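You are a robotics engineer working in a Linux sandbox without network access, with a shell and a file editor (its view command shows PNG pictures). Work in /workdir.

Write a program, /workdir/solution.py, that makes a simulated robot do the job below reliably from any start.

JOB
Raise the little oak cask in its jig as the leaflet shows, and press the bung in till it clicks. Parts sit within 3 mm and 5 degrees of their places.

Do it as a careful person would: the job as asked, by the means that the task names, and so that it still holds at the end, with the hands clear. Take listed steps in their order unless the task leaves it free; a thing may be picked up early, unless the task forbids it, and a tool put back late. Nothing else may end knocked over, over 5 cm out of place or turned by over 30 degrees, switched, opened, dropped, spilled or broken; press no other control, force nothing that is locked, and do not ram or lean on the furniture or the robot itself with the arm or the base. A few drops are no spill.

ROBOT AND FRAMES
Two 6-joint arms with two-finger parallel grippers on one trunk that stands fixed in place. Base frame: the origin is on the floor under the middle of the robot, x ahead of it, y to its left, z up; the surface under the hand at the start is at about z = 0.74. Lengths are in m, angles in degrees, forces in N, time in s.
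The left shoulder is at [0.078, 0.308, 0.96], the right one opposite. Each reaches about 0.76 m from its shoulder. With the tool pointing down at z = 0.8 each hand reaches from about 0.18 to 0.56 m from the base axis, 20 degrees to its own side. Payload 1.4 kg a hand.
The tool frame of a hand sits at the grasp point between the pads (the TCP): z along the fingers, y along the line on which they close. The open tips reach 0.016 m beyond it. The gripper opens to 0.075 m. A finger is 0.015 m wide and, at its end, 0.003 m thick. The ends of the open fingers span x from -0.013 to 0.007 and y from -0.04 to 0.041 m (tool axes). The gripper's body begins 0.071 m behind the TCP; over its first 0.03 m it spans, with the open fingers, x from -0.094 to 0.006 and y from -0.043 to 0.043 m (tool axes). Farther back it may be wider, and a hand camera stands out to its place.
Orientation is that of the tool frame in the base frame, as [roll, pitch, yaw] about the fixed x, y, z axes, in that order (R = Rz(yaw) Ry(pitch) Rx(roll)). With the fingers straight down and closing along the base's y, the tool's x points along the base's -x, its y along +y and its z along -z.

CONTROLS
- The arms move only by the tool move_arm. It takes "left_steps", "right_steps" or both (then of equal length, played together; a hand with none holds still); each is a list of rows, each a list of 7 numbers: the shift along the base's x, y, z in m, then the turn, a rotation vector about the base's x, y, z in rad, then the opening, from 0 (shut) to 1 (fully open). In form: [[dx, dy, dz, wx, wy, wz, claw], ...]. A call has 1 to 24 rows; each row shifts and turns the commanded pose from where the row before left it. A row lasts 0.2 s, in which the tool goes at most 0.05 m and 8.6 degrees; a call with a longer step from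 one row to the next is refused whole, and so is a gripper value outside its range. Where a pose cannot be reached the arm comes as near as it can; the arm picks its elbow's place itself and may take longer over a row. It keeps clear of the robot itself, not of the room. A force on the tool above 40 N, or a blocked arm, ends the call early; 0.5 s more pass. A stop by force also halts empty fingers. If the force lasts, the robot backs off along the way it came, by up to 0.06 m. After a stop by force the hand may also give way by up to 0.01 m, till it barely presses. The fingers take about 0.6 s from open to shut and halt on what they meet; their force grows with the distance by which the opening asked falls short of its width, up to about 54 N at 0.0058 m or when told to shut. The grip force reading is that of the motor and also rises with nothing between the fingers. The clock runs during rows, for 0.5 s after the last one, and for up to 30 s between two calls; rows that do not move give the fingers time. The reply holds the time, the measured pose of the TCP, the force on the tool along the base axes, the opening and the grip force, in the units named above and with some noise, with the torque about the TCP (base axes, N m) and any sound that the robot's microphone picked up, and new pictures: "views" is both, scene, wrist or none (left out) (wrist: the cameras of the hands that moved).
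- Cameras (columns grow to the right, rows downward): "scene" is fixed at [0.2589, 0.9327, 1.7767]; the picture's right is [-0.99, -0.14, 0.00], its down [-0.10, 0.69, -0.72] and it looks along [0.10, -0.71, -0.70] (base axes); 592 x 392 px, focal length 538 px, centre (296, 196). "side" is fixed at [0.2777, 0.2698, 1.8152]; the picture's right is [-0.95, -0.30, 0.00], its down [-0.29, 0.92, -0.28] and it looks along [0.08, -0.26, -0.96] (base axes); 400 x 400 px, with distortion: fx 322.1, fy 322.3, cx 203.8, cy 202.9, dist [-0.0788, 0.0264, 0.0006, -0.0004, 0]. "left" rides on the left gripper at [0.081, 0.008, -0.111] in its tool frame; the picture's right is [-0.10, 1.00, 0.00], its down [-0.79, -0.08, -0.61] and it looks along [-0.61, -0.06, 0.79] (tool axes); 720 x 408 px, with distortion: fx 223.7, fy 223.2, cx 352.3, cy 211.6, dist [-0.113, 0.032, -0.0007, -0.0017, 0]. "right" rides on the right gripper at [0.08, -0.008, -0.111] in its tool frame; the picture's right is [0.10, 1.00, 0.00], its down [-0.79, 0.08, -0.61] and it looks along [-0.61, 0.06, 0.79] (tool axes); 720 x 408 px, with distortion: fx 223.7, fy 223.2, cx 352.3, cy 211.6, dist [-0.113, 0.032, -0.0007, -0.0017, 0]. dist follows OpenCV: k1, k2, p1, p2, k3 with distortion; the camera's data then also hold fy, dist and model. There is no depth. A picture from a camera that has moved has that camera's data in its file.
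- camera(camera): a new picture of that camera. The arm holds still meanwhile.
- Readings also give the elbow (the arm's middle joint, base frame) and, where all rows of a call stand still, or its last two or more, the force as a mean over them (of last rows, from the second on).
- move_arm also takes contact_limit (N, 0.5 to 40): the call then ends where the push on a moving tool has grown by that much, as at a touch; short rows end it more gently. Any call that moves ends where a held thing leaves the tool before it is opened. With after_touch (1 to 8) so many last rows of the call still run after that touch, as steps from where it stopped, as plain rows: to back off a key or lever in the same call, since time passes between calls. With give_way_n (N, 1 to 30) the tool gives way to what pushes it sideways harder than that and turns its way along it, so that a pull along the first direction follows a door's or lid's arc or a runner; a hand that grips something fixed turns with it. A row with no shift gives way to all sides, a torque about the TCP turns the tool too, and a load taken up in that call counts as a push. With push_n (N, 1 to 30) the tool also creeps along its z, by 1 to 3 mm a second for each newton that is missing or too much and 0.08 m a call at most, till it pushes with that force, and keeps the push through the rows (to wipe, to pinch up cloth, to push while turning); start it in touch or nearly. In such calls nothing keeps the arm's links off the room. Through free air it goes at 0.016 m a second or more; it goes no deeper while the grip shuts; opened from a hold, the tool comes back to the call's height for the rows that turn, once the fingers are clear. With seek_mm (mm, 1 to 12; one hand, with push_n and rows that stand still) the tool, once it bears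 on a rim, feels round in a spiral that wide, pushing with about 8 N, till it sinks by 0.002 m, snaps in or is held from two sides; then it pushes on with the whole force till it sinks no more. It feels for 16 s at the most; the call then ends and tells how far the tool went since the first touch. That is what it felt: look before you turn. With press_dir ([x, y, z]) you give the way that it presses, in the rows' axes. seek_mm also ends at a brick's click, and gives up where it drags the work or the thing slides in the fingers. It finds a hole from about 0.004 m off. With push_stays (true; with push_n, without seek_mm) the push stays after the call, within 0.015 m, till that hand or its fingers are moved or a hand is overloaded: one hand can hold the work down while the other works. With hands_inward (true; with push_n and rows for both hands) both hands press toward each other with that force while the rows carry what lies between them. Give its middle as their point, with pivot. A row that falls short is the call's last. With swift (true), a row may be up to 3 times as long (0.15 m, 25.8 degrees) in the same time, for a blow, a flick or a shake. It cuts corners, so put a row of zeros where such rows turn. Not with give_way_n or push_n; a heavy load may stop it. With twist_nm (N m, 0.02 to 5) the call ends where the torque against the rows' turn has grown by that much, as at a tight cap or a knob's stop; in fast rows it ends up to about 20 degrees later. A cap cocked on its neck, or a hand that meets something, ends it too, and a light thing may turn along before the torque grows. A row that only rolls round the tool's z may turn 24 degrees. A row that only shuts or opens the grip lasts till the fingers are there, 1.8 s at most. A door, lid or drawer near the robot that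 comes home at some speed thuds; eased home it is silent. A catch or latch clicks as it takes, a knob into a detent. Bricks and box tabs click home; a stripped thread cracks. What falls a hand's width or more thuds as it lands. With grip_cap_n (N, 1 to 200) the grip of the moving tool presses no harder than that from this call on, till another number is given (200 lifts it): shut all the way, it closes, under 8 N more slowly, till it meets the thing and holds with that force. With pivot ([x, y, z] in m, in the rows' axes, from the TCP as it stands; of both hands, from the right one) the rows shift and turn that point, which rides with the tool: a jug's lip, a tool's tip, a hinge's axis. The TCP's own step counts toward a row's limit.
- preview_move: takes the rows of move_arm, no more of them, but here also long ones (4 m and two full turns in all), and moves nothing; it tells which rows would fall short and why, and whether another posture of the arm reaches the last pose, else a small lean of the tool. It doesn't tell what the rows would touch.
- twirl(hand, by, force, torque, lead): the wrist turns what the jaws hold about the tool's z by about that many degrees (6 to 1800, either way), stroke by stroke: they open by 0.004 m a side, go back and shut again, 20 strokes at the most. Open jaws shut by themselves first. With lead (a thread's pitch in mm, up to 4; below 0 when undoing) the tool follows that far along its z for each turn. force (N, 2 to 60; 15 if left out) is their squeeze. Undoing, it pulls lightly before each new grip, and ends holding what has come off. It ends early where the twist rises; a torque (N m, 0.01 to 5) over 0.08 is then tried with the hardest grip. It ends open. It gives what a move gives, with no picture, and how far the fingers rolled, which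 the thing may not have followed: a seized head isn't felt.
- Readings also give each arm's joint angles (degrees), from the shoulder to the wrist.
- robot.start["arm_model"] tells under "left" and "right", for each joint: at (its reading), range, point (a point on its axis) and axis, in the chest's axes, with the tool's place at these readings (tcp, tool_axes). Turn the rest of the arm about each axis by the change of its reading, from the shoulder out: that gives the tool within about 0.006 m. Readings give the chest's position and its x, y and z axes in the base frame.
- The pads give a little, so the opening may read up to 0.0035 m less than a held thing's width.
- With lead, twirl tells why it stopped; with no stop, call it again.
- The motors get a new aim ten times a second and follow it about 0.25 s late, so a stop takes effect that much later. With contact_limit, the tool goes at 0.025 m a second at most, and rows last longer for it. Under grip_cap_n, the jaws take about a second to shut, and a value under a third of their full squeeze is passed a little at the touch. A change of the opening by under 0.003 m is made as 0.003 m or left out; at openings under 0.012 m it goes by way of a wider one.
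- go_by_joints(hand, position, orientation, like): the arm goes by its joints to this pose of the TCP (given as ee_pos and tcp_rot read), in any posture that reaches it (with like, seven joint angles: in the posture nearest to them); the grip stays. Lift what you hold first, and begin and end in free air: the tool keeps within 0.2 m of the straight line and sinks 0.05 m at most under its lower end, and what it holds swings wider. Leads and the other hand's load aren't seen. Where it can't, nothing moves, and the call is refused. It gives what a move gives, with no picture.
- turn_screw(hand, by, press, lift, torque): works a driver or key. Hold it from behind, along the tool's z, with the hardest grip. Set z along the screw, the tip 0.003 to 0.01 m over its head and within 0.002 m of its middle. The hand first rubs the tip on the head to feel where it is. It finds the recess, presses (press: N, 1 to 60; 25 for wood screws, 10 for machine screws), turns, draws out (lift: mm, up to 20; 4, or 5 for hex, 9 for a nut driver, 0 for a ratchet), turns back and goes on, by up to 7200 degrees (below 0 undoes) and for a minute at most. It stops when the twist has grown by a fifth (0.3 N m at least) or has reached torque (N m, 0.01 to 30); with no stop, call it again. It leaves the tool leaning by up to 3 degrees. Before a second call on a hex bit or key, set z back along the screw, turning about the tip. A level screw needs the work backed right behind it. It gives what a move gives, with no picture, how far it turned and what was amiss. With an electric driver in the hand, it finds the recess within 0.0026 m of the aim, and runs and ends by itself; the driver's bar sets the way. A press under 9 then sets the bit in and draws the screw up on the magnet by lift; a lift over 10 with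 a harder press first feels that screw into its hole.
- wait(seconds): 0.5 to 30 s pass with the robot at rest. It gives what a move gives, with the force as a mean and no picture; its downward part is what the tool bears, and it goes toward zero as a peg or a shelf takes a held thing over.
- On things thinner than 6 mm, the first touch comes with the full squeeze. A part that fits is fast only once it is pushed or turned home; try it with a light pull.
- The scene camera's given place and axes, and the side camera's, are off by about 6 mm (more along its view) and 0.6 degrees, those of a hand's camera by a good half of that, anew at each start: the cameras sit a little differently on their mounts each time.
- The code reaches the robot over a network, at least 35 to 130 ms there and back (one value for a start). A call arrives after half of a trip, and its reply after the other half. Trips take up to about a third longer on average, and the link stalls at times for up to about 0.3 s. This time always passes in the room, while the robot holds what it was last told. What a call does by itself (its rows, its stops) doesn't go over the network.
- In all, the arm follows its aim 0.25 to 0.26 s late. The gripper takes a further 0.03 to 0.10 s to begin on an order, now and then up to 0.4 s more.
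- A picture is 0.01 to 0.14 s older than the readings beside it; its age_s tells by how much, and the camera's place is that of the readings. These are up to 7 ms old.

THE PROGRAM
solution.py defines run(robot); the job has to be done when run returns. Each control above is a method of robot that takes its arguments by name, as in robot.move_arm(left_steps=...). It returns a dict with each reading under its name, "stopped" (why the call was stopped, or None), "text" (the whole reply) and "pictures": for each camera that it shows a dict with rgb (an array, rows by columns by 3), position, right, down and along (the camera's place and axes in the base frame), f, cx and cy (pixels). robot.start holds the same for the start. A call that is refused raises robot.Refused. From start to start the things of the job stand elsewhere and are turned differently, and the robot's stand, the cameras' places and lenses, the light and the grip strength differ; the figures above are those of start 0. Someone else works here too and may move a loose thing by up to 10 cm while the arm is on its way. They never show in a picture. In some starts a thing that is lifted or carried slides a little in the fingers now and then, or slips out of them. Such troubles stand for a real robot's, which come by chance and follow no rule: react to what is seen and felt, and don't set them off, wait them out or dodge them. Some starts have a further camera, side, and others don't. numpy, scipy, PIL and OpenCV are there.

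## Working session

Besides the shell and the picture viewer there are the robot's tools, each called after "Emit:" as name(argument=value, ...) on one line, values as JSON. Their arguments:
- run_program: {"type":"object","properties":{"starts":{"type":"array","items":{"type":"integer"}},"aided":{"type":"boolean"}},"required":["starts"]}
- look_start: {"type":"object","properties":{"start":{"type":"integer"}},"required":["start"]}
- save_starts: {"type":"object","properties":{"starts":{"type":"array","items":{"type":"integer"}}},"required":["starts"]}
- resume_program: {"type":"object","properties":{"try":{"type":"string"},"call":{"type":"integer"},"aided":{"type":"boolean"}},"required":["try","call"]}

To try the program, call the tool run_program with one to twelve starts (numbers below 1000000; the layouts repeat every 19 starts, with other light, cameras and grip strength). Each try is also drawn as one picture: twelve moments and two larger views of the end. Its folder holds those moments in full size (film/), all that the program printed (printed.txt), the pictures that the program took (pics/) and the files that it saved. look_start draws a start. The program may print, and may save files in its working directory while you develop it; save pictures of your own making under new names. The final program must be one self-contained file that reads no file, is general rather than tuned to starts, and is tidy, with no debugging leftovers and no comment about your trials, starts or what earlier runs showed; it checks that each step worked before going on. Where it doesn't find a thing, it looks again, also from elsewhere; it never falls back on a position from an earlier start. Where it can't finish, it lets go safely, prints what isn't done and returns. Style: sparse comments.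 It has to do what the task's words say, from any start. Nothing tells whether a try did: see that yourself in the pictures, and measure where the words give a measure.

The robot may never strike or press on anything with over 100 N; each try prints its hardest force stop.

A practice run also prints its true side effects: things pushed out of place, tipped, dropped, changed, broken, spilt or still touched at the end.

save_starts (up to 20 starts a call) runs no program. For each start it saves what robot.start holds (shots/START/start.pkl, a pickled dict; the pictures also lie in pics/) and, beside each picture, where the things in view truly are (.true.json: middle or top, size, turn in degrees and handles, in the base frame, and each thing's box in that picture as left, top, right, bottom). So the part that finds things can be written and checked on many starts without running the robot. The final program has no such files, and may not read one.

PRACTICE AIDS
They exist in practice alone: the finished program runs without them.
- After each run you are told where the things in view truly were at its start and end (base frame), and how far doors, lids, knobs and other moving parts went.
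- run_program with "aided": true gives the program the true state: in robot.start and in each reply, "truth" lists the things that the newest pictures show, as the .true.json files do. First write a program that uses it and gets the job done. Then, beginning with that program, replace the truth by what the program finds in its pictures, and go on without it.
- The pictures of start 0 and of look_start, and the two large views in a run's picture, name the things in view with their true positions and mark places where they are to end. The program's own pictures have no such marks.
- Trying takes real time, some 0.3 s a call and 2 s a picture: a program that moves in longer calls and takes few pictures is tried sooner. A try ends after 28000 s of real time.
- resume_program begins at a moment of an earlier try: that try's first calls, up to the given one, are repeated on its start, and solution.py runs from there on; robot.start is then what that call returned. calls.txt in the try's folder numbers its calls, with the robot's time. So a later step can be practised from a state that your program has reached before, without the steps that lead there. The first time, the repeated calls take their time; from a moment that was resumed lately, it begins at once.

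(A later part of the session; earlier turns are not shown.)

```bash
cd /workdir; cat src/g_hand.py src/h_room.py src/i_bench.py src/j_move.py
```

```text
SAG = np.array([0, 0.04, 0, 0.22, 0.18, 0])
LONGEST_TAP = np.array([1, 0.8, 0.9, 1, 1.2, 1.5])
STIFFNESS, LONGEST_LEAD, WRIST_LEAD = np.radians([80, 80, 80, 10, 10, 10]), 10.5, 8.5
SLOP = np.array([0.09, 0.07, 0.07, 0.1, 0.08, 0.1])


class Hand(Arm):
    """An arm whose true place is learnt from its camera: joint offsets, sag, its stand and the camera's seat."""

    def __init__(self, robot, name, est):
        super().__init__(robot, name)
        self.est, self.held = est, None
        self.mount = inv(self.aim) @ camera_pose(robot.start['pictures'][name])
        self.offset, self.sag, self.slop, self.stand, self.tip, self.seat = (est.add(np.array(sigma)) for sigma in (
            [0.6, 0.9, 0.6, 3, 1.5, 3], [0, 0.04, 0.06, 0.15, 0.12, 0], SLOP,
            spread([13, 4, 5], [0.3, 0.8, 0]), spread(1, 0), spread(2.6, 0.3)))
        cube = apply(self.mount, box((-0.012, 0.012), (-0.012, 0.012), (-0.024, 0)))
        self.body = BODY + [Solid(cube)]

    def read(self, reply):
        before = self.motor
        super().read(reply)
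        moved = np.maximum(np.abs(self.motor - before) - 0.1, 0)
        self.est.fade(self.slop, np.exp(-moved / 15 - moved.sum() / 60 - 0.01), SLOP)

    def errors(self):
        """What is to be added to the joint angles, and the poses that go before and after the chain."""
        x, foot = self.est.x, pose(self.chain.point[0])
        angles = x[self.offset] + x[self.slop] + (SAG + x[self.sag]) * self.torque(self.q)
        return angles, foot @ twist(x[self.stand]) @ inv(foot), twist(x[self.tip])

    def tool(self, q=None):
        angles, before, after = self.errors()
        return before @ self.chain.fk((self.q if q is None else q) + angles) @ after

    T = property(tool)

    def solve(self, T):
        angles, before, after = self.errors()
        return self.chain.ik(inv(before) @ T @ inv(after)) - angles

    def camera(self):
        return self.tool() @ self.mount @ twist(self.est.x[self.seat])

    def motion(self):
        """How the tool moves with each estimated value."""
        J, T = np.zeros((6, len(self.est.x))), self.tool()
        angles, before, _ = self.errors()
        joints = at_origin(before[:3, 3]) @ both(before[:3, :3]) @ self.chain.jacobian(self.q + angles, np.zeros(3))
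        J[:, self.offset] = J[:, self.slop] = joints
        J[:, self.sag] = joints * self.torque(self.q)
        J[:, self.stand], J[:, self.tip] = at_origin(self.chain.point[0]), at_origin(T[:3, 3]) @ both(T[:3, :3])
        return J

    def camera_motion(self):
        J, T = self.motion(), self.camera()
        J[:, self.seat] = at_origin(T[:3, 3]) @ both(T[:3, :3])
        return J

    def through(self, *poses, step=0.008, **options):
        """Goes along straight lines from pose to pose, in rows of about that length."""
        path = []
        for a, b in zip((self.tool(),) + poses, poses):
            v = gap(a, b)
            path += list(self.solve(nudge(a, v * eased(int(max(norm(v[:3]) / step, norm(v[3:]) / 0.04)) + 2)[:, None])))
        if self.chain.margin(np.array(path)).min() < 0.3:
            raise Halted('a pose was out of reach')
        self.follow(path, **options)

    def rise(self, height):
        """Goes straight up, tipping the tool away from the shoulder as far as the arm's reach calls for."""
        side = np.cross(self.T[:3, 3] - self.chain.point[0], (0, 0, 1))
        tools = nudge(raised(self.T, height), np.outer(np.radians(range(0, 25, 2)), np.r_[0, 0, 0, side / norm(side)]))
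        q = self.solve(tools)
        self.through(tools[np.argmax((self.chain.margin(q) > 1) & (q[:, 2] > 28))])

    def bear(self, posture, at, force):
        """Presses down at a point: the shoulder drives, and the other joints keep their posture and take their share.

        What is too much for the wrist is taken off it by pushing a little ahead as well.
        """
        angles, before, _ = self.errors()
        leads = np.degrees(self.chain.jacobian(self.q + angles, apply(inv(before), at))[:3]) / STIFFNESS
        share, ahead = -force * leads[2], (at - self.chain.point[0])[:2] @ leads[:2]
        share -= ahead / ahead[3] * max(share[3] - WRIST_LEAD, 0)
        shoulder = np.eye(6)[1]
        aim = np.where(shoulder, self.motor, posture) + self.lead(self.motor, shoulder * (force > 0)) + share
        self.send([np.clip(aim, self.motor - LONGEST_LEAD, self.motor + LONGEST_LEAD)] * 3)

    def trim(self, goal, weights, at=np.eye(4), tries=7):
        """Taps the joints till the weighted miss of a frame that rides with the tool is below one.

        Returns the number of taps.
        """
        choices = (np.arange(1, 64)[:, None] >> np.arange(6)) & 1
        for taps in range(tries):
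            miss = gap(self.T @ at, goal)
            if norm(miss[:3]) > 0.014 or norm(miss[3:]) > np.radians(4):
                self.through(goal @ inv(at))
                return taps + 1
            miss = weights @ miss
            J = weights @ self.chain.jacobian(self.q, (self.chain.fk(self.q) @ at)[:3, 3])
            A = J * choices[:, None]
            steps = np.linalg.solve(A.transpose(0, 2, 1) @ A + 0.2 * np.eye(6), (miss @ A)[..., None])[..., 0]
            scatter = choices * (SCATTER + 0.15 * np.abs(steps)) * norm(J, axis=0)
            left = norm(miss - steps @ J.T, axis=1)
            cost = np.where(left < 0.75 * norm(miss), left ** 2 + 0.5 * (scatter ** 2).sum(1), np.inf)
            if norm(miss) < 1 or cost.min() == np.inf:
                return taps
            step = steps[cost.argmin()] * choices[cost.argmin()]
            self.tap(step / max(np.abs(step / LONGEST_TAP).max(), 1))
        return tries


def eased(count):
    t = np.linspace(0, 1, count + 1)[1:]
    return 0.5 * t + 0.5 * t * t * (3 - 2 * t)
class Solid:
    """A convex piece of the hand or of what it holds, in the tool's frame."""

    def __init__(self, points):
        hull = ConvexHull(points)
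        self.corners = hull.points[hull.vertices]
        self.planes = np.unique(hull.equations.round(5), axis=0).astype('f4')
        self.middle = self.corners.mean(0)
        self.size = norm(self.corners - self.middle, axis=1).max()

    def distance(self, tools, points, far, floor):
        """How far it is from the floor and from the points at each pose of the tool; below zero it cuts them."""
        out = np.minimum((tools[:, 2, :3] @ self.corners.T).min(1) + tools[:, 2, 3] - floor, far)
        middle = tools[:, :3, :3] @ self.middle + tools[:, :3, 3]
        i, j = np.nonzero(cdist(middle, points) < self.size + far)
        local = np.einsum('nab,na->nb', tools[i, :3, :3], points[j] - tools[i, :3, 3])
        np.minimum.at(out, i, (local @ self.planes[:, :3].T + self.planes[:, 3]).max(1))
        return out


def finger_solids(width, first=0):
    outline = finger_outline(width)
    return [Solid(outline[a:b].reshape(-1, 3) * (1, side, 1)) for a, b in [(0, 3), (2, 4), (3, 5)][first:]
            for side in (1, -1)]


BODY = [Solid(box(*np.array(spans) * MM)) for spans in [
    ((-94, 13), (-57, 57), (-105, -57)), ((-82, -6), (-40, 40), (-215, -105)), ((-10, 88), (-14, 14), (-127, -111))]]


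def crust(things):
    """Points on the things, about 5 mm apart, for the hand to keep clear of."""
    points = np.vstack([apply(t.T, t.mesh.dots) for t in things] + [np.zeros((1, 3))])
    return points[points[:, 2] > TABLE_Z + 0.006]


def clearance(solids, tools, points, far=0.03, floor=TABLE_Z):
    tools = np.reshape(tools, (-1, 4, 4))
    return np.min([s.distance(tools, points, far, floor) for s in solids], 0)


def skeleton(chain, q):
    """Points along the forearm, the hand and its camera."""
    T, joints, _ = chain.frames(q)
    ends = [joints[..., 2, :], joints[..., 3, :]] + [T[..., :3, :3] @ p + T[..., :3, 3] for p in np.array(
        [(-0.044, 0, -0.19), (-0.044, 0, -0.08), (0, 0, -0.02), (0.05, 0, -0.118)])]
    return np.stack([a + (b - a) * t for a, b in zip(ends, ends[1:]) for t in (0.25, 0.5, 0.75, 1)], -2)


def between(a, b, step):
    n = int(np.ceil(np.abs(b - a).max() / step)) + 1
    return a + (b - a) * np.linspace(0, 1, n + 1)[1:, None]
KIT = {'jig': 1, 'rack': 2, 'head': 1, 'bottom': 1, 'small hoop': 2, 'large hoop': 2, 'bung': 1, 'stave': 9}
LOOSE = ('head', 'bottom', 'small hoop', 'large hoop', 'bung', *FALLEN)
YAWS = {'jig': range(-40, 50, 20), 'rack': (-3, 0, 3), 'stave on its back': range(0, 180, 6),
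        'stave on its face': range(0, 180, 6), 'bung on its side': range(0, 360, 15)}


def rib_turn(picture, camera, T):
    """The turn that lines the bottom up with the way its rib and grain run in the picture."""
    span = np.arange(-27, 28) * MM
    X = box(span, span, [0.026]).reshape(len(span), len(span), 3)
    gx, gy = np.gradient(sample(picture.tone, picture.lens.pixels(apply(inv(camera) @ T, X)))[..., 0])
    return np.angle(((gx + 1j * gy) ** 2)[norm(X[..., :2], axis=2) < 0.027].sum(), deg=True) / 2


def in_sight(picture, camera, thing):
    """Whether the thing lies in the picture and shows a fair part of its outline."""
    inside = picture.lens.inside(picture.lens.pixels(apply(inv(camera) @ thing.T, thing.mesh.dots)), 2)
    alone = Scene(picture.lens, camera, [(thing.mesh, thing.T)]).outline(0)
    return inside.mean() > 0.8 and thing.shown > max(0.4 * len(alone['X']), 10)


def gone(picture, camera, thing):
    """Whether a thing is not there though the camera looks well down on its place."""
    sight = (camera - thing.T)[:3, 3]
    return thing.seen < 0.3 and sight[2] > 0.7 * norm(sight) and in_sight(picture, camera, thing)


class Failed(Exception):
    """The job cannot go on."""


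class Awkward(Failed):
    """No grip suits both the place where a part lies and the one where it is to go."""


class Setback(Exception):
    """A step has not worked out, but may be tried again."""


class Bench:
    """Both hands and all things on the table, as far as they are known."""

    def __init__(self, robot):
        self.est, self.things, self.lost = Filter(), [], None
        self.left, self.right = Hand(robot, 'left', self.est), Hand(robot, 'right', self.est)
        self.left.mate, self.right.mate = self.right, self.left

    def all(self, kind):
        return [thing for thing in self.things if thing.kind == kind]

    def hiding(self, hand, things=()):
        return [Fingers(hand), Fingers(hand.mate)] + [t for t in self.things if t not in things]

    def look(self, hand, rough=False):
        """Takes a picture and brings everything in it up to date."""
        picture = hand.photo()
        self.update(hand, picture, self.things, rough)
        return picture

    def watch(self, hand, *things):
        """Looks, allowing that these things, and what the hand holds, may have moved."""
        things = [t for t in (hand.held,) + things if t]
        for thing in things:
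            thing.stir()
        picture = self.look(hand)
        for thing in things:
            if thing.seen < 0.65 and thing.shown > 15:
                self.regain(hand, picture, thing, spread([3, 0.7, 3], [2, 4, 2]) if thing.held else spread(2, 3))
        return picture

    def regain(self, hand, picture, thing, sigma):
        """Takes it that a thing has moved by about that much, if this explains the picture better."""
        saved = self.est.x.copy(), self.est.P.copy(), thing.seen, thing.shown
        thing.shake(sigma)
        self.update(hand, picture, [thing], rough=True)
        if thing.seen < max(saved[2] + 0.1, 0.45) or thing.shown < 0.6 * saved[3]:
            self.est.x, self.est.P, thing.seen, thing.shown = saved
        else:
            note('regained', thing.kind, saved[2], thing.seen, (self.est.x - saved[0])[thing.at] / spread(1, 1))

    def update(self, hand, picture, things, rough=False):
        align(self.est, hand, picture, things, self.hiding(hand, things), rough)

    def vacant(self, mesh, T):
        """Whether a thing could lie there, given the others on the table."""
        own = ConvexHull(apply(T, mesh.dots)[:, :2])
        for other in self.things:
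            if not other.held:
                inside = (apply(other.T, other.mesh.dots)[:, :2] @ own.equations[:, :2].T + own.equations[:, 2]).max(1)
                if inside.min() < -0.012 or norm((other.T - T)[:2, 3]) < 0.04:
                    return False
        return True

    def candidates(self, picture, camera, kind, y):
        """The three likeliest poses of a thing of that kind on a stretch of the table, each after its merit."""
        mesh, height = STOCKED if kind == 'rack' else MESH[kind], TABLE_Z + JIG_HEIGHT * (kind == 'jig')
        tiles = box(np.arange(-1.5, 2), (-1, 0, 1), [0]) * 0.11 + (0.47, y, height)
        found = sorted((hunt(picture, camera, mesh, pose(tile, turn('z', yaw)), 0.055)
                        for tile in tiles for yaw in YAWS.get(kind, [0])), key=lambda f: -f[0])
        for T in [T for merit, T in found if merit > 0.33 and (kind in FALLEN or self.vacant(mesh, T))][:3]:
            yaws = range(-8, 9, 2) if kind in YAWS else [rib_turn(picture, camera, T) if kind == 'bottom' else 0]
            yield max((hunt(picture, camera, mesh, T @ pose(R=turn('z', yaw)), 0.004, 0.001, 200) for yaw in yaws),
                      key=lambda f: f[0])

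    def find(self, hand, picture, forms, y):
        """Looks for a thing in any of these forms on the stretch of the table about y."""
        found = [(merit, kind, T) for kind in forms for merit, T in self.candidates(picture, hand.camera(), kind, y)]
        note('candidates', [(round(m, 2), k, T[:2, 3].round(3), round(bearing(T))) for m, k, T in found] if self.lost else '')
        for _, kind, T in sorted(found, key=lambda f: -f[0]):
            options = [('long rack', PITCH / 2), ('long rack', -PITCH / 2), ('short rack', 0)]
            for name, shift in options if kind == 'rack' else [(kind, 0)]:
                saved = self.est.x.copy(), self.est.P.copy()
                new = self.suppose(name, T @ pose((0, shift, 0)))
                self.update(hand, picture, new + self.things)
                in_view = all(in_sight(picture, hand.camera(), t) for t in new)
                if in_view and min(t.seen for t in new) > (0.45 if kind == 'rack' else 0.6):
                    self.things += new
                    return True
                self.est.x, self.est.P = saved
                if not in_view:
                    break
        return False

    def suppose(self, kind, T):
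        askew = 3 * (kind in FALLEN)
        things = [Thing(self.est, kind, T, spread([40, 40, askew], [askew, askew, 5]))]
        for slot in SLOTS.get(kind, []):
            things.append(Thing(self.est, 'stave', T @ slot, np.zeros(6)))
            things[-1].put(T @ slot, spread([1, 1, 0.2], [0.3, 0.6, 2]), follows=things[0].motion())
        return things

    def missing(self, kinds=KIT):
        return [kind for kind in kinds if sum(kind in t.kind for t in self.things) < KIT[kind]]

    def scan(self, hand, picture, y):
        """Adds the parts of the kit that a picture shows."""
        align(self.est, hand, picture, [Fingers(hand)], rough=True)
        if self.things:
            self.update(hand, picture, self.things, rough=True)
            self.things = [t for t in self.things if t.kind not in LOOSE or t.carrier or not gone(picture, hand.camera(), t)]
        for kind in self.missing():
            forms = [kind] * (kind != 'stave') + [form for form in FALLEN if FALLEN[form][0] == kind == self.lost]
            while kind in self.missing() and self.find(hand, picture, forms, y):
                pass
            if not self.things:
                return
ROOM = 0.018


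def grasp(top, yaw, lean, depth):
    """Tool pose with the pads centred on the point top and reaching that far below it."""
    outline = finger_outline(0)
    corners = np.r_[outline[2::-1, 0], outline[:3, 1]] @ downward(0, lean).T
    edge = np.vstack([np.linspace(a, b, 30) for a, b in zip(corners, corners[1:])])
    level = edge[:, 2].min() + depth
    touching = edge[edge[:, 2] <= level, 0]
    return pose(top, turn('z', yaw)) @ pose((-(touching.min() + touching.max()) / 2, 0, -level), downward(0, lean))


class Mover(Bench):
    """Plans and makes the moves through free air."""

    def obstacles(self, but=None):
        return crust([t for t in self.things if t is not but and not t.held])

    def strain(self, hand, tools, width, points, tight=0.005):
        """How awkward each tool pose is: near the end of the arm's reach or near things. Infinite if it cannot be."""
        shape, tools = tools.shape[:-2], tools.reshape(-1, 4, 4)
        q = hand.solve(tools)
        slack = np.nan_to_num([(hand.chain.margin(q) - 2) / 10, (q[:, 2] - 26) / 28, (78 - abs(q[:, 4] - 90)) / 25,
                               q[:, 0] * 0 + 1, q[:, 0] * 0 + 1], nan=-1)
        ok = slack.min(0) > 0
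        if ok.any():
            slack[3, ok] = clearance(finger_solids(width), tools[ok], points, tight) / tight
            slack[4, ok] = (clearance(hand.body, tools[ok], points, 0.02) - 0.004) / 0.014
        cost = (np.maximum(1 - slack, 0) ** 2).sum(0) + 0.05 * ((q[:, 4] - 90) ** 2 + 0.3 * q[:, 5] ** 2) / 50 ** 2
        return np.where(slack.min(0) > 0, cost, np.inf).reshape(shape)

    def route(self, hand, goal):
        """Postures to pass through so that the hand and its load keep clear of everything."""
        solids = hand.body + finger_solids(max(hand.width, hand.opening))
        if hand.held:
            solids.append(Solid(apply(hand.held.local, hand.held.mesh.dots)))
        points, other = self.obstacles(), hand.mate
        bones, ends, rng = skeleton(other.chain, other.q), np.array([hand.q, goal]), np.random.default_rng(0)

        def room(path):
            apart = cdist(skeleton(hand.chain, path).reshape(-1, 3), bones).reshape(len(path), -1).min(1)
            return np.minimum(clearance(solids, hand.tool(path), points, ROOM + 0.002, TABLE_Z + 0.022), apart - 0.11)

        def free(a, b, wanted):
            path = between(a, b, 1.5)
            need = (at_ends - 0.002 + 0.0007 * np.abs(path[:, None] - ends).max(2)).min(1)
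            return (room(path) > np.minimum(need, wanted)).all()

        def exits(q, wanted):
            moves = rng.uniform(-1, 1, (300, 6)) * [0.09, 0.08, 0.08, 0.25, 0.25, 0.25] + [-0.06, 0, 0.07, 0, 0, 0]
            tools = nudge(hand.tool(q), moves * rng.uniform(0.15, 1.5, (300, 1)))
            near = hand.solve(tools)
            near = np.r_[[q], near[(hand.chain.margin(near) > 3) & (near[:, 2] > 26) & (tools[:, 0, 3] > 0.24)][:90]]
            return near[room(near) > wanted][:30]

        at_ends = room(ends)
        for wanted in ROOM, 0.7 * ROOM, 0.45 * ROOM:
            if free(*ends, wanted):
                return ends
            nodes = np.vstack([ends] + [exits(q, wanted) for q in ends])
            length, tried = cdist(*[nodes * [2, 2, 1.5, 1, 1, 0.5]] * 2) + 8, np.eye(len(nodes), dtype=bool)
            for _ in range(400):
                way, before = [1], dijkstra(length, indices=0, return_predecessors=True)[1]
                while way[0] > 0:
                    way.insert(0, before[way[0]])
                if way[0] < 0:
                    break
                for a, b in zip(way, way[1:]):
                    if not (tried[a, b] or free(nodes[a], nodes[b], wanted)):
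                        length[a, b] = length[b, a] = np.inf
                        break
                    tried[a, b] = True
                else:
                    return nodes[way]
        raise Halted('no clear way')

    def travel(self, hand, T, **options):
        goal = hand.solve(T)
        if hand.chain.margin(goal) < 1:
            raise Halted('a pose was out of reach')
        way, path = self.route(hand, goal), []
        for a, b in zip(way, way[1:]):
            if np.abs(b - a).max() > 0:
                length = norm(np.diff(hand.tool(between(a, b, 3))[:, :3, 3], axis=0), axis=1).sum()
                path += list(a + (b - a) * eased(int(max(length / 0.028, np.abs(b - a).max() / 5.5)) + 3)[:, None])
        if path:
            hand.follow(path, **options)

    def park(self, hand):
        shoulder = hand.chain.point[0]
        T = pose(shoulder + (0.25, 0.4 * shoulder[1], 0.1), downward(60 * shoulder[1], 12))
        if norm(gap(hand.tool(), T)[:3]) > 0.05:
            self.travel(hand, T, rest=0)

    def view(self, hand, at, distance, elevation, turn_by=0):
        """Goes to where the hand's camera has a clear sight of a point, from about that direction."""
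        heading = turn_by + 90 * (at[1] - hand.chain.point[0, 1])
        options = box(range(-90, 91, 10), range(35, 86, 5), (12, 20, 28), np.array([0.85, 1, 1.15]) * distance)
        tools = np.array([pose(at - d * downward(h, 90 - e)[:, 2], downward(h, 90 - e - up)) for h, e, up, d in options])
        tools = tools @ pose(-hand.mount[:3, 3])
        wanted = (((options - (heading, elevation, 20, distance)) / (60, 25, 25, 0.4 * distance)) ** 2).sum(1)
        cost = wanted + self.strain(hand, tools, OPEN, self.obstacles(), 0.025)
        self.travel(hand, tools[cost.argmin()])

    def inspect(self, hand, x, y, distance, turn_by, elevation):
        self.view(hand, np.array([x, y, TABLE_Z]), distance, elevation, turn_by)
        self.scan(hand, hand.photo(), y)

    def survey(self, kinds, thorough=False):
        """Looks the table over till these kinds are all found, from other sides where the first looks do not do."""
        for hand in self.left, self.right:
            self.park(hand)
        for turn_by, elevation, x in (0, 62, 0.45), (20, 72, 0.5), (-20, 60, 0.4), (0, 80, 0.58):
            for hand, places in (self.right, (-0.06, -0.26, -0.44)), (self.left, (0.02, 0.18, 0.33)):
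                for y in places:
                    if thorough or self.missing(kinds):
                        self.inspect(hand, x, y, 0.42, turn_by, elevation)
                self.park(hand)
            thorough = False
        if self.missing(kinds):
            raise Failed('could not find: ' + ', '.join(self.missing(kinds)))

    def seek(self, hand, thing, near):
        """Finds a thing again that may no longer be where it was, looking first near that point."""
        if thing.kind == 'stave':
            self.view(hand, thing.T[:3, 3] + (0, 0, 0.06), 0.3, 50)
            self.watch(hand, thing)
            if thing.seen > 0.6:
                return
        self.things.remove(thing)
        self.lost = FALLEN.get(thing.kind, [thing.kind])[0]
        for distance, turn_by, elevation in (0.2 if self.lost == 'bung' else 0.36, 0, 68), (0.36, 25, 60), (0.36, -25, 75):
            if self.missing([self.lost]):
                self.inspect(hand, *near[:2], distance, turn_by, elevation)
        if self.missing([self.lost]):
            self.survey([self.lost])
```

```bash
cd /workdir; cat src/k_grip.py; sed -n 1,270p src/l_job.py
```

```text
class Ways:
    """Ways out of a seat: for each, a few poses of the thing from seated to free, and its drawback."""

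    def __init__(self, poses, drawback=0):
        self.poses, self.drawback = np.array(poses), np.zeros(len(poses)) + drawback


def level_ways(yaws, *heights):
    return Ways([[pose((0, 0, h * MM), turn('z', yaw)) for h in heights] for yaw in yaws])


def within(T, shift_mm, turn_deg):
    """Weights that make a miss of the given size along the axes of T count as one."""
    return both(T[:3, :3].T) / spread(shift_mm, turn_deg)[:, None]


def offset(seat, T):
    """Shift in mm and turn in degrees of a pose against its seat, along the seat's axes."""
    return gap(np.eye(4), inv(seat) @ T) / spread(1, 1)


def slant(seat, T):
    return np.degrees(np.arccos(min(seat[:3, 2] @ T[:3, 2], 1)))


def footing(thing):
    """The pose that a thing has in the fingers; they draw a stave upright that leans in its rack."""
    T = thing.T
    lean = offset(pose(R=turn('z', bearing(T))), T)[4]
    return T @ pose(R=turn('y', -lean)) if thing.kind == 'stave' and 2 < abs(lean) < 15 else T


class Hold:
    """How a kind of thing is held: the possible tool poses on it, the opening to come with, and the squeeze."""

    def __init__(self, grips, drawback, opening, width, force, leeway=2):
        self.grips, self.drawback = np.array(grips), np.array(drawback)
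        self.opening, self.width, self.force, self.leeway = opening * MM, width * MM, force, leeway


class Handler(Mover):
    """Takes things up, sets them down and presses on them."""

    def effort(self, hand, seat, ways, grips, opening, points):
        """For each grip, the strain of the best of the ways, and which way that is."""
        cost = self.strain(hand, (seat @ ways.poses)[:, :, None] @ grips, opening, points).max(1)
        cost += ways.drawback[:, None]
        return cost.min(0), cost.argmin(0)

    def settle(self, hand, goal, tolerance, things, rounds=3):
        """Looks and trims till the held thing, or else the tool, is at goal()."""
        for turns in range(rounds + 1):
            self.watch(hand, *things)
            if turns == rounds or not hand.trim(goal(), tolerance, hand.held.local if hand.held else np.eye(4)):
                return

    def convey(self, hand, T):
        """Moves the held thing straight to a pose."""
        hand.through(T @ inv(hand.held.local))
        if norm(gap(hand.held.T, T)[:3]) > 0.013:
            raise Setback('something is in the way')

    def lower(self, hand, goal, stairs, things=()):
        """Brings the held thing down to goal(stair) stair by stair, setting it right on each."""
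        thing = hand.held
        for stair, tolerance, rounds in stairs:
            if norm(gap(thing.T, goal(stair))[:3]) > 0.014:
                self.convey(hand, goal(stair))
            self.settle(hand, lambda: goal(stair), within(goal(stair), tolerance, [1.3, 1.3, 2]), things, rounds)
            note('stair', stair, offset(goal(stair), thing.T), thing.seen)
            self.make_sure(hand)

    def take(self, hand, thing, way, grip, hold):
        """Grips a thing and lifts it along a way."""
        hand.opening = min(hold.opening + 2 * norm(((footing(thing) - thing.T) @ grip)[:3, 3]), OPEN)
        self.travel(hand, footing(thing) @ way[2] @ grip)
        self.watch(hand, thing)
        if thing.hidden:
            self.view(hand, thing.T[:3, 3], 0.2, 85)
            self.watch(hand, thing)
            self.travel(hand, footing(thing) @ way[2] @ grip)
        there = thing.seen > 0.4
        for T, tolerance, rounds in (way[1], [4, 4, 6], 1), (way[0], [1.8, 1.8, hold.leeway], 3):
            if not there:
                hand.through(footing(thing) @ way[2] @ grip)
                self.seek(hand, thing, thing.T[:3, 3])
                raise Setback('it has been moved')
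            hand.through(footing(thing) @ T @ grip)
            self.settle(hand, lambda: footing(thing) @ T @ grip, within(thing.T, tolerance, 2.5), [thing], rounds)
            there = thing.seen > 0.4 or thing.hidden
        home = thing.home = footing(thing)
        miss = offset(hand.T, home @ way[0] @ grip) * [1, 0, 1, 0, 1, 0]
        if norm(miss[:3]) > 2 + hold.leeway:
            hand.through(home @ way[2] @ grip)
            raise Setback('the fingers do not get to their place')
        hand.relax()
        hand.held, hand.hold, hand.lost = thing, hold, False
        hand.fingers(0, grip_cap_n=hold.force)
        hand.fingers(0)
        note('grip', thing.kind, miss, hand.width)
        thing.put(hand.T @ twist(miss * spread(1, 1)) @ inv(grip), np.zeros(6), hand)
        thing.shake(spread([1.5, 0.7, 1], [1.5, 1.5, 2]))
        if not self.grips(hand):
            raise Setback('the fingers have missed it')
        for _ in range(3):
            hand.through(home @ way[1] @ inv(thing.local))
            self.check(hand)
            firm = offset(thing.T, hand.T)[2] - grip[2, 3] / MM < 1.5 + hold.leeway
            if firm and offset(home @ way[1], thing.T)[2] > -12:
                hand.through(home @ way[2] @ inv(thing.local))
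                return
            note('jam', firm, offset(home @ way[1], thing.T))
            hand.through(home @ way[0] @ inv(thing.local))
            if not firm:
                break
        self.release(hand, spread(2, 2))
        hand.through(home @ way[2] @ grip)
        raise Setback('it is jammed, or barely in the fingers')

    def check(self, hand):
        thing = hand.held
        thing.shake(spread(0.5, 1))
        self.watch(hand)
        note('held', thing.kind, thing.seen, thing.shown, hand.width, gap(np.eye(4), inv(thing.local)) / spread(1, 1))
        self.make_sure(hand)

    def grips(self, hand):
        return not hand.lost and abs(hand.width - hand.hold.width) < 0.0035

    def holds(self, hand):
        return self.grips(hand) and (hand.held.seen > 0.35 or hand.held.hidden)

    def make_sure(self, hand):
        if not self.holds(hand):
            raise Setback('it is not in the fingers as it should be')

    def release(self, hand, sigma):
        thing = hand.held
        for _ in range(3):
            with suppress(Halted):
                hand.relax()
                hand.fingers(hand.hold.opening)
                break
        hand.held = None
        thing.put(thing.T, sigma, follows=thing.motion())

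    def touch(self, spot, yaws, things):
        """Sets the shut fingertips just above a spot, given by spot(), and returns the hand."""
        tips = np.array([grasp(np.zeros(3), yaw, lean, 0) for yaw, lean in box(yaws, range(15, 66, 5))])
        ways, hands = level_ways([0], 5, 30), [h for h in (self.left, self.right) if not h.held]
        cost = np.array([self.effort(h, pose(spot()), ways, tips, 0, self.obstacles())[0] for h in hands])
        if cost.min() == np.inf:
            raise Failed('a part that has to be pressed is out of reach')
        hand, tip = hands[cost.min(1).argmin()], tips[cost.min(0).argmin()]
        note('touch', hand.name, cost.min(), np.degrees(np.arccos(-tip[2, 2])))
        self.park(hand.mate)
        hand.fingers(0, grip_cap_n=54)
        self.travel(hand, raised(pose(spot()), 0.025) @ tip)
        self.watch(hand, *things)
        hand.through(raised(pose(spot()), 0.006) @ tip)
        self.settle(hand, lambda: raised(pose(spot()), 0.003) @ tip, within(np.eye(4), [1, 1, 2.5], 4), things, 2)
        return hand
AROUND = range(0, 360, 10)
ORDER = [20, 60, 340, 300, 260, 100, 220, 140, 180]
# Height of each part's seat above the jig's floor, in mm.
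SEATS = {'foot hoop': 0, 'bottom': -4, 'waist hoop': 36, 'chest hoop': 90, 'top hoop': 124, 'head': 132}
# Radius and height of the rim on which a part may be pressed, and how far above its seat it may hang.
RIMS = {'foot hoop': (53, 16, 12), 'bottom': (0, 34, 6), 'waist hoop': (58, 14, 10), 'chest hoop': (58, 14, 50),
        'top hoop': (53.5, 16, 16), 'head': (16, 29, 8), 'bung': (0, 28, 6)}
STAIRS = {'foot hoop': [(48, [2, 2, 5], 1), (17, [1, 1, 3], 2)], 'bottom': [(14, [1.5, 1.5, 3], 1)],
          'waist hoop': [(15, [1, 1, 3], 2)]}
FLAT_PLAY, STAVE_PLAY = spread([0.9, 0.9, 0.1], [0.1, 0.1, 1.5]), spread([1, 1, 0.1], [1, 1, 2])


def pinch(radius, height, depth, leeway=2):
    options = box((90, -90), range(10, 51, 5))
    return Hold([grasp((radius * MM, 0, height * MM), side, lean, depth * MM) for side, lean in options],
                0.1 * ((options[:, 1] - 25) / 20) ** 2, 20, 1.2, 54, leeway)


def across(top, depth, opening, width, force, leans, sides=(90, -90), best=25, spare=20):
    options = box(sides, leans)
    return Hold([grasp(np.array(top) * MM, side, lean, depth * MM) for side, lean in options],
                0.1 * ((options[:, 1] - best) / spare) ** 2, opening, width, force)


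def lying(alongs, height, depth, opening, width):
    options = box(alongs, range(-30, 41, 10))
    return Hold([grasp(np.array([0, along, height]) * MM, 90, lean, depth * MM) for along, lean in options],
                0.1 * (options[:, 1] / 30) ** 2, opening, width, 25, 1)


STAVE = across((-0.6, 0, 140), 13, 28, 8.7, 35, range(20, 55, 3))
PARTS = {
    'foot hoop': ('small hoop', pinch(53, 16, 11)),
    'bottom': ('bottom', across((0, 0, 34), 11, 75, 63, 30, range(10, 51, 5), (0, 180))),
    'waist hoop': ('large hoop', pinch(58, 14, 9.5)),
    'chest hoop': ('large hoop', pinch(58, 14, 6, 1)),
    'top hoop': ('small hoop', pinch(53, 16, 6, 1)),
    'head': ('head', across((0, 0, 29), 11, 60, 39.3, 30, range(15, 46, 5))),
    'bung': ('bung', across((0, 0, 28), 12, 44, 26.4, 15, range(32, 39, 2), best=33, spare=1.5)),
}
EASY_HOLDS = {'bung': across((0, 0, 28), 10, 36, 26.4, 15, range(5, 51, 5)),
              'bung on its side': lying([0], 19, 12, 40, 26.4),
              'stave on its back': lying((-35, -10, 10, 30, 40), 12, 10, 52, 38.5),
              'stave on its face': lying((-35, -10, 10, 30, 40), 16, 12, 52, 38.5)}


def label(name):
    return f'stave at {name} degrees' if name in ORDER else name


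def about(point_mm, R):
    return pose(np.array(point_mm) * MM, R) @ pose(-np.array(point_mm) * MM)


def rack_ways():
    """A stave jams if its top is pulled aside before it has risen; the pads alone may be askew."""
    tilts = {(-1.5, -1, 0): 0, (-1.2, 1, 6): 0.2}
    options = list(product(tilts, (0, 3, 6, 9)))
    return Ways([[pose((0, 0, h * MM), turn('y', tilt)) @ about((0, 0, 134), turn('y', askew))
                  for h, tilt in zip((0, 22, 55), row)] for row, askew in options],
                [tilts[row] + (askew / 7) ** 2 for row, askew in options])


def in_ring(out, along, up, roll=0, tilt=0):
    """A stave's pose against its slot, in mm and degrees."""
    swing = pose((-RING, 0, 0), turn('z', np.degrees(along * MM / RING)))
    return swing @ pose((RING + out * MM, 0, up * MM), turn('xy', (-roll, tilt)))


def neighbours(azimuth):
    """Whether the slots on either side are filled before this one."""
    return [(azimuth + step) % 360 in ORDER[:ORDER.index(azimuth)] for step in (-40, 40)]


def slot_ways(azimuth):
    """Ways into a slot of the ring, keeping away from the neighbours that stand by then."""
    right, left = neighbours(azimuth)
    if right and left:
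        return Ways([[in_ring(out, 0, up, 0, tilt) for out, up, tilt in
                      ((0, 5, 0.3), (1, 24, 1.3), (3, 58, 4), (13, 84, high_tilt))] for high_tilt in (6, 10)], [0, 0.03])
    away = right - left
    sides = sorted({0, away}) if away else [-1, 0, 1]
    rolls = sorted({(s * a + 0.4 * away, s * b) for s in sides for a, b in ((0, 0), (0, 7), (2, 10), (4, 14), (6, 16))})
    poses, drawback = [], []
    for (roll, high_roll), (tilt, high_tilt) in product(rolls, [(0, 0), (0, 6), (-1.5, -4)] + [(-3, -9)] * (not away)):
        roll -= away * 0.36 * tilt
        poses.append([in_ring(0, 0, 5, roll, tilt), in_ring(-1, 3 * away, 24, roll + 0.15 * (high_roll - roll), tilt),
                      in_ring(-2, 9 * away, 62, high_roll, high_tilt)])
        drawback.append((roll / 6) ** 2 + (tilt / 4) ** 2 + (abs(high_roll) + abs(high_tilt)) / 150)
    return Ways(poses, drawback)


class Cooper(Handler):
    def __init__(self, robot):
        super().__init__(robot)
        self.fitted = {}

    @property
    def ring(self):
        return {azimuth: self.fitted[azimuth] for azimuth in ORDER if azimuth in self.fitted}

    @property
    def jig(self):
        return self.all('jig')[0]

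    def spare(self, kind):
        return [thing for thing in self.all(kind) if not thing.carrier]

    def seat(self, name):
        """Where a part belongs; a stave's name is its bearing in the ring."""
        if name in ORDER:
            return self.jig.T @ pose(polar(RING, name), turn('z', name))
        if name == 'bung':
            return self.fitted['head'].T @ pose((0, 0, 0.015))
        return self.jig.T @ pose((0, 0, SEATS[name] * MM))

    def fetch(self, things, hold, ways_out, seat, ways_in, bias=lambda thing: 0):
        """Chooses a thing, a hand and a grip that suit both the taking and the placing, and takes the thing up."""
        plans = []
        for hand in self.left, self.right:
            if hand.held:
                self.park(hand.mate)
                return hand
        for hand in self.left, self.right:
            placing = self.effort(hand, seat, ways_in, hold.grips, hold.opening, self.obstacles())[0] + hold.drawback
            grips = hold.grips[np.isfinite(placing)]
            for thing in things if len(grips) else []:
                taking, ways = self.effort(hand, footing(thing), ways_out, grips, hold.opening, self.obstacles(thing))
                cost = taking + placing[np.isfinite(placing)] + bias(thing)
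                plans.append((cost.min(), hand, thing, ways_out.poses[ways[cost.argmin()]], grips[cost.argmin()]))
        cost, hand, thing, way, grip = min(plans, key=lambda plan: plan[0], default=[np.inf] * 5)
        if cost == np.inf:
            raise Awkward('no way to take a part to its place')
        note('plan', cost, hand.name, thing.kind, thing.T[:2, 3] * 1000, 'lean', np.degrees(np.arccos(-grip[2, 2])), offset(np.eye(4), way[0])[3:])
        self.park(hand.mate)
        self.take(hand, thing, way, grip, hold)
        return hand

    def bring(self, hand, seat, ways):
        """Carries the held thing to the mouth of the best way into its seat, and returns that way."""
        thing, hold, way = hand.held, hand.hold, None
        for _ in range(3):
            cost, best = self.effort(hand, seat(), ways, inv(thing.local)[None], hold.opening, self.obstacles())
            if way is not None and cost > 0.7 * self.effort(
                    hand, seat(), Ways([way]), inv(thing.local)[None], hold.opening, self.obstacles())[0] - 0.3:
                break
            way = ways.poses[best[0]]
            note('way', cost, *[offset(np.eye(4), T)[3:] for T in way], hand.solve(seat() @ way @ inv(thing.local))[:, 2])
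            self.travel(hand, seat() @ way[-1] @ inv(thing.local))
            self.check(hand)
        return way

    def set_down(self, hand, ways, drop=2):
        """Sets the held thing down by the best of some ways, which are given in the room's frame."""
        thing = hand.held
        if self.effort(hand, np.eye(4), ways, inv(thing.local)[None], hand.hold.opening, self.obstacles())[0] == np.inf:
            raise Awkward('no way to set a part down')
        way = self.bring(hand, lambda: np.eye(4), ways)
        self.lower(hand, lambda T: T, [(T, tolerance, 2) for T, tolerance in zip(way[::-1], (2, 1.2, 1.5))])
        self.release(hand, spread(2, 2))
        hand.rise(0.045)
        thing.put(raised(way[0], -drop * MM), spread([2, 2, 1], [1, 1, 3]))

    def shift(self, thing, hold, yaws):
        """Moves a thing to a free place on the table, where it is easier to take."""
        spots = box([0.38, 0.41], np.arange(-0.42, 0.33, 0.04), [TABLE_Z])
        room = clearance([Solid(thing.mesh.dots)], pose(spots), self.obstacles(thing), 0.03, 0)
        spots = spots[room > room.max() - 0.005]
        spots = spots[np.argsort(norm(spots - thing.T[:3, 3], axis=1))[:6]]
        ways = Ways([pose(spot) @ way for spot in spots for way in level_ways({180, *yaws}, 2, 20, 45).poses])
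        hand = self.fetch([thing], hold, level_ways(yaws, 0, 18, 45), np.eye(4), ways)
        self.set_down(hand, ways)
        self.watch(hand, thing)
        raise Setback('a part had to be moved to where it is easier to take')

    def free_slots(self):
        slots = [rack.T @ pose(R=turn('z', yaw)) @ slot
                 for rack in self.things for slot in SLOTS.get(rack.kind, []) for yaw in (0, 180)]
        return [slot for slot in slots if all(norm((t.T - slot)[:2, 3]) > 0.045 for t in self.all('stave'))]

    def stand_up(self, thing):
        """Stands a fallen stave in a rack, or a fallen bung in its hole."""
        (kind, lie), hold = FALLEN[thing.kind], EASY_HOLDS[thing.kind]
        if kind == 'stave':
            yaws, drop, seats, stairs = (0, 180), 18, self.free_slots(), [(1, 0, 18), (1.7, 0, 31), (2.5, 0, 55)]
        else:
            yaws, drop, stairs = (0,), 3, [(0, 0, 9), (0, 0, 18), (0, 0, 32)]
            seats = [self.seat('bung') @ pose(R=turn('z', yaw)) for yaw in AROUND]
        ways = Ways([seat @ pose(np.array(stairs) * MM) @ inv(lie) for seat in seats])
        try:
            hand = self.fetch([thing], hold, level_ways(yaws, 0, 18, 45), np.eye(4), ways)
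            self.set_down(hand, ways, drop)
        except Awkward:
            self.shift(thing, hold, yaws)
        thing.kind, thing.mesh = kind, MESH[kind]
        thing.put(thing.T @ lie, spread([1.5, 2, 1], [2, 2, 3]))
        self.view(hand, apply(thing.T, thing.mesh.dots.mean(0)), 0.22, 50)
        self.watch(hand, thing)
        note('stood up', thing.seen, thing.T[:3, 3] * 1000)

    def carry(self, name, lowest, highest):
        """Takes a round part and holds it above its seat. Returns the hand and the turn that the part is to have."""
        (kind, hold), yaws = PARTS[name], (0, 180) if name == 'bottom' else AROUND
        ways = level_ways(yaws, lowest, (lowest + highest) / 2, highest)
        if not (self.spare(kind) or self.left.held or self.right.held):
            self.survey([kind])
        try:
            hand = self.fetch(self.spare(kind), hold, level_ways(yaws, 0, 18, 45), self.seat(name), ways,
                              lambda thing: name in ('foot hoop', 'waist hoop') and thing.T[1, 3] < 0)
        except Awkward:
            self.shift(self.spare(kind)[0], EASY_HOLDS.get(kind, hold), yaws)
        return hand, pose(R=self.bring(hand, lambda: self.seat(name), ways)[0, :3, :3])

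    def let_go(self, hand, name, seat, play, rise, things=()):
        """Lets the held part fall into its seat and looks at it there."""
        thing = self.fitted[name] = hand.held
        self.release(hand, play)
        thing.seat(seat, play, self.jig)
        hand.rise(rise)
        self.watch(hand, thing, *things)
        note('let go', thing.kind, thing.seen, thing.shown, offset(seat, thing.T))

    def lay(self, name):
        """Lays a hoop or the bottom in the jig."""
        stairs = STAIRS[name] + [(3, [0.6, 0.6, 2.5], 2)]
        hand, yaw = self.carry(name, 2, stairs[0][0] + 20)
        self.lower(hand, lambda up: self.seat(name) @ raised(yaw, up * MM), stairs)
        self.let_go(hand, name, self.seat(name) @ yaw, FLAT_PLAY, 0.035 + stairs[0][0] * MM / 2)

    def sits(self, name):
        thing, seat = self.fitted[name], self.seat(name)
        miss = offset(seat, thing.T)
        return thing.seen > 0.45 and norm(miss[:2]) < 3 and abs(miss[2]) < 1.6 and slant(seat, thing.T) < 2

    def prospects(self, azimuth):
        """For each spare stave, how hard the later slots are to fill with the others."""
        staves, later = self.spare('stave'), ORDER[ORDER.index(azimuth) + 1:]
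        cost, points = np.full((len(later), len(staves)), 3.0), crust([self.jig])
        for hand in self.left, self.right:
            taking = np.array([self.effort(hand, footing(t), rack_ways(), STAVE.grips, 0.02, points)[0] for t in staves])
            for row, slot in zip(cost, later):
                placing = self.effort(hand, self.seat(slot), slot_ways(slot), STAVE.grips, 0.02, points)[0]
                row[:] = np.minimum(row, (taking + placing).min(1))
        others = (np.delete(cost, k, 1) for k in range(len(staves)))
        return {t: rest[linear_sum_assignment(rest)].sum() for t, rest in zip(staves, others)}

    def stand(self, azimuth):
        """Takes a stave from a rack and stands it in the groove between the foot hoop and the bottom."""
        def seat():
            return self.seat(azimuth)

        def groove():
            hoop, bottom = (offset(seat(), t.T)[0] + RING / MM for t in floor)
            along = 0.5 - wrap(azimuth) / 220
            if len(beside) == 2:
                along = np.clip(np.mean([offset(self.seat(a), self.ring[a].T @ pose((0, 0, 0.05)))[1] for a in beside]), -2, 2)
            return seat() @ in_ring(min((hoop + bottom) / 2 + 0.2, hoop + 0.5), along, 0)

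        floor = [self.fitted[name] for name in ('foot hoop', 'bottom')]
        beside = [a for a in self.ring if abs(wrap(a - azimuth)) == 40]
        near = floor + [self.fitted[name] for name in ['waist hoop'] + beside]
        ways, away = slot_ways(azimuth), -np.diff(np.array(neighbours(azimuth), int))[0]
        for neighbour in beside:
            self.plumb(neighbour)
        prospects = {} if self.left.held or self.right.held else self.prospects(azimuth)
        hand = self.fetch(self.spare('stave'), STAVE, rack_ways(), seat(), ways, prospects.get)
        thing = hand.held
        way = self.bring(hand, seat, ways)
        for T in way[:1:-1] if len(beside) == 2 else []:
            self.lower(hand, lambda _: groove() @ T, [(0, [2, 1.2, 4], 2)], near)
```

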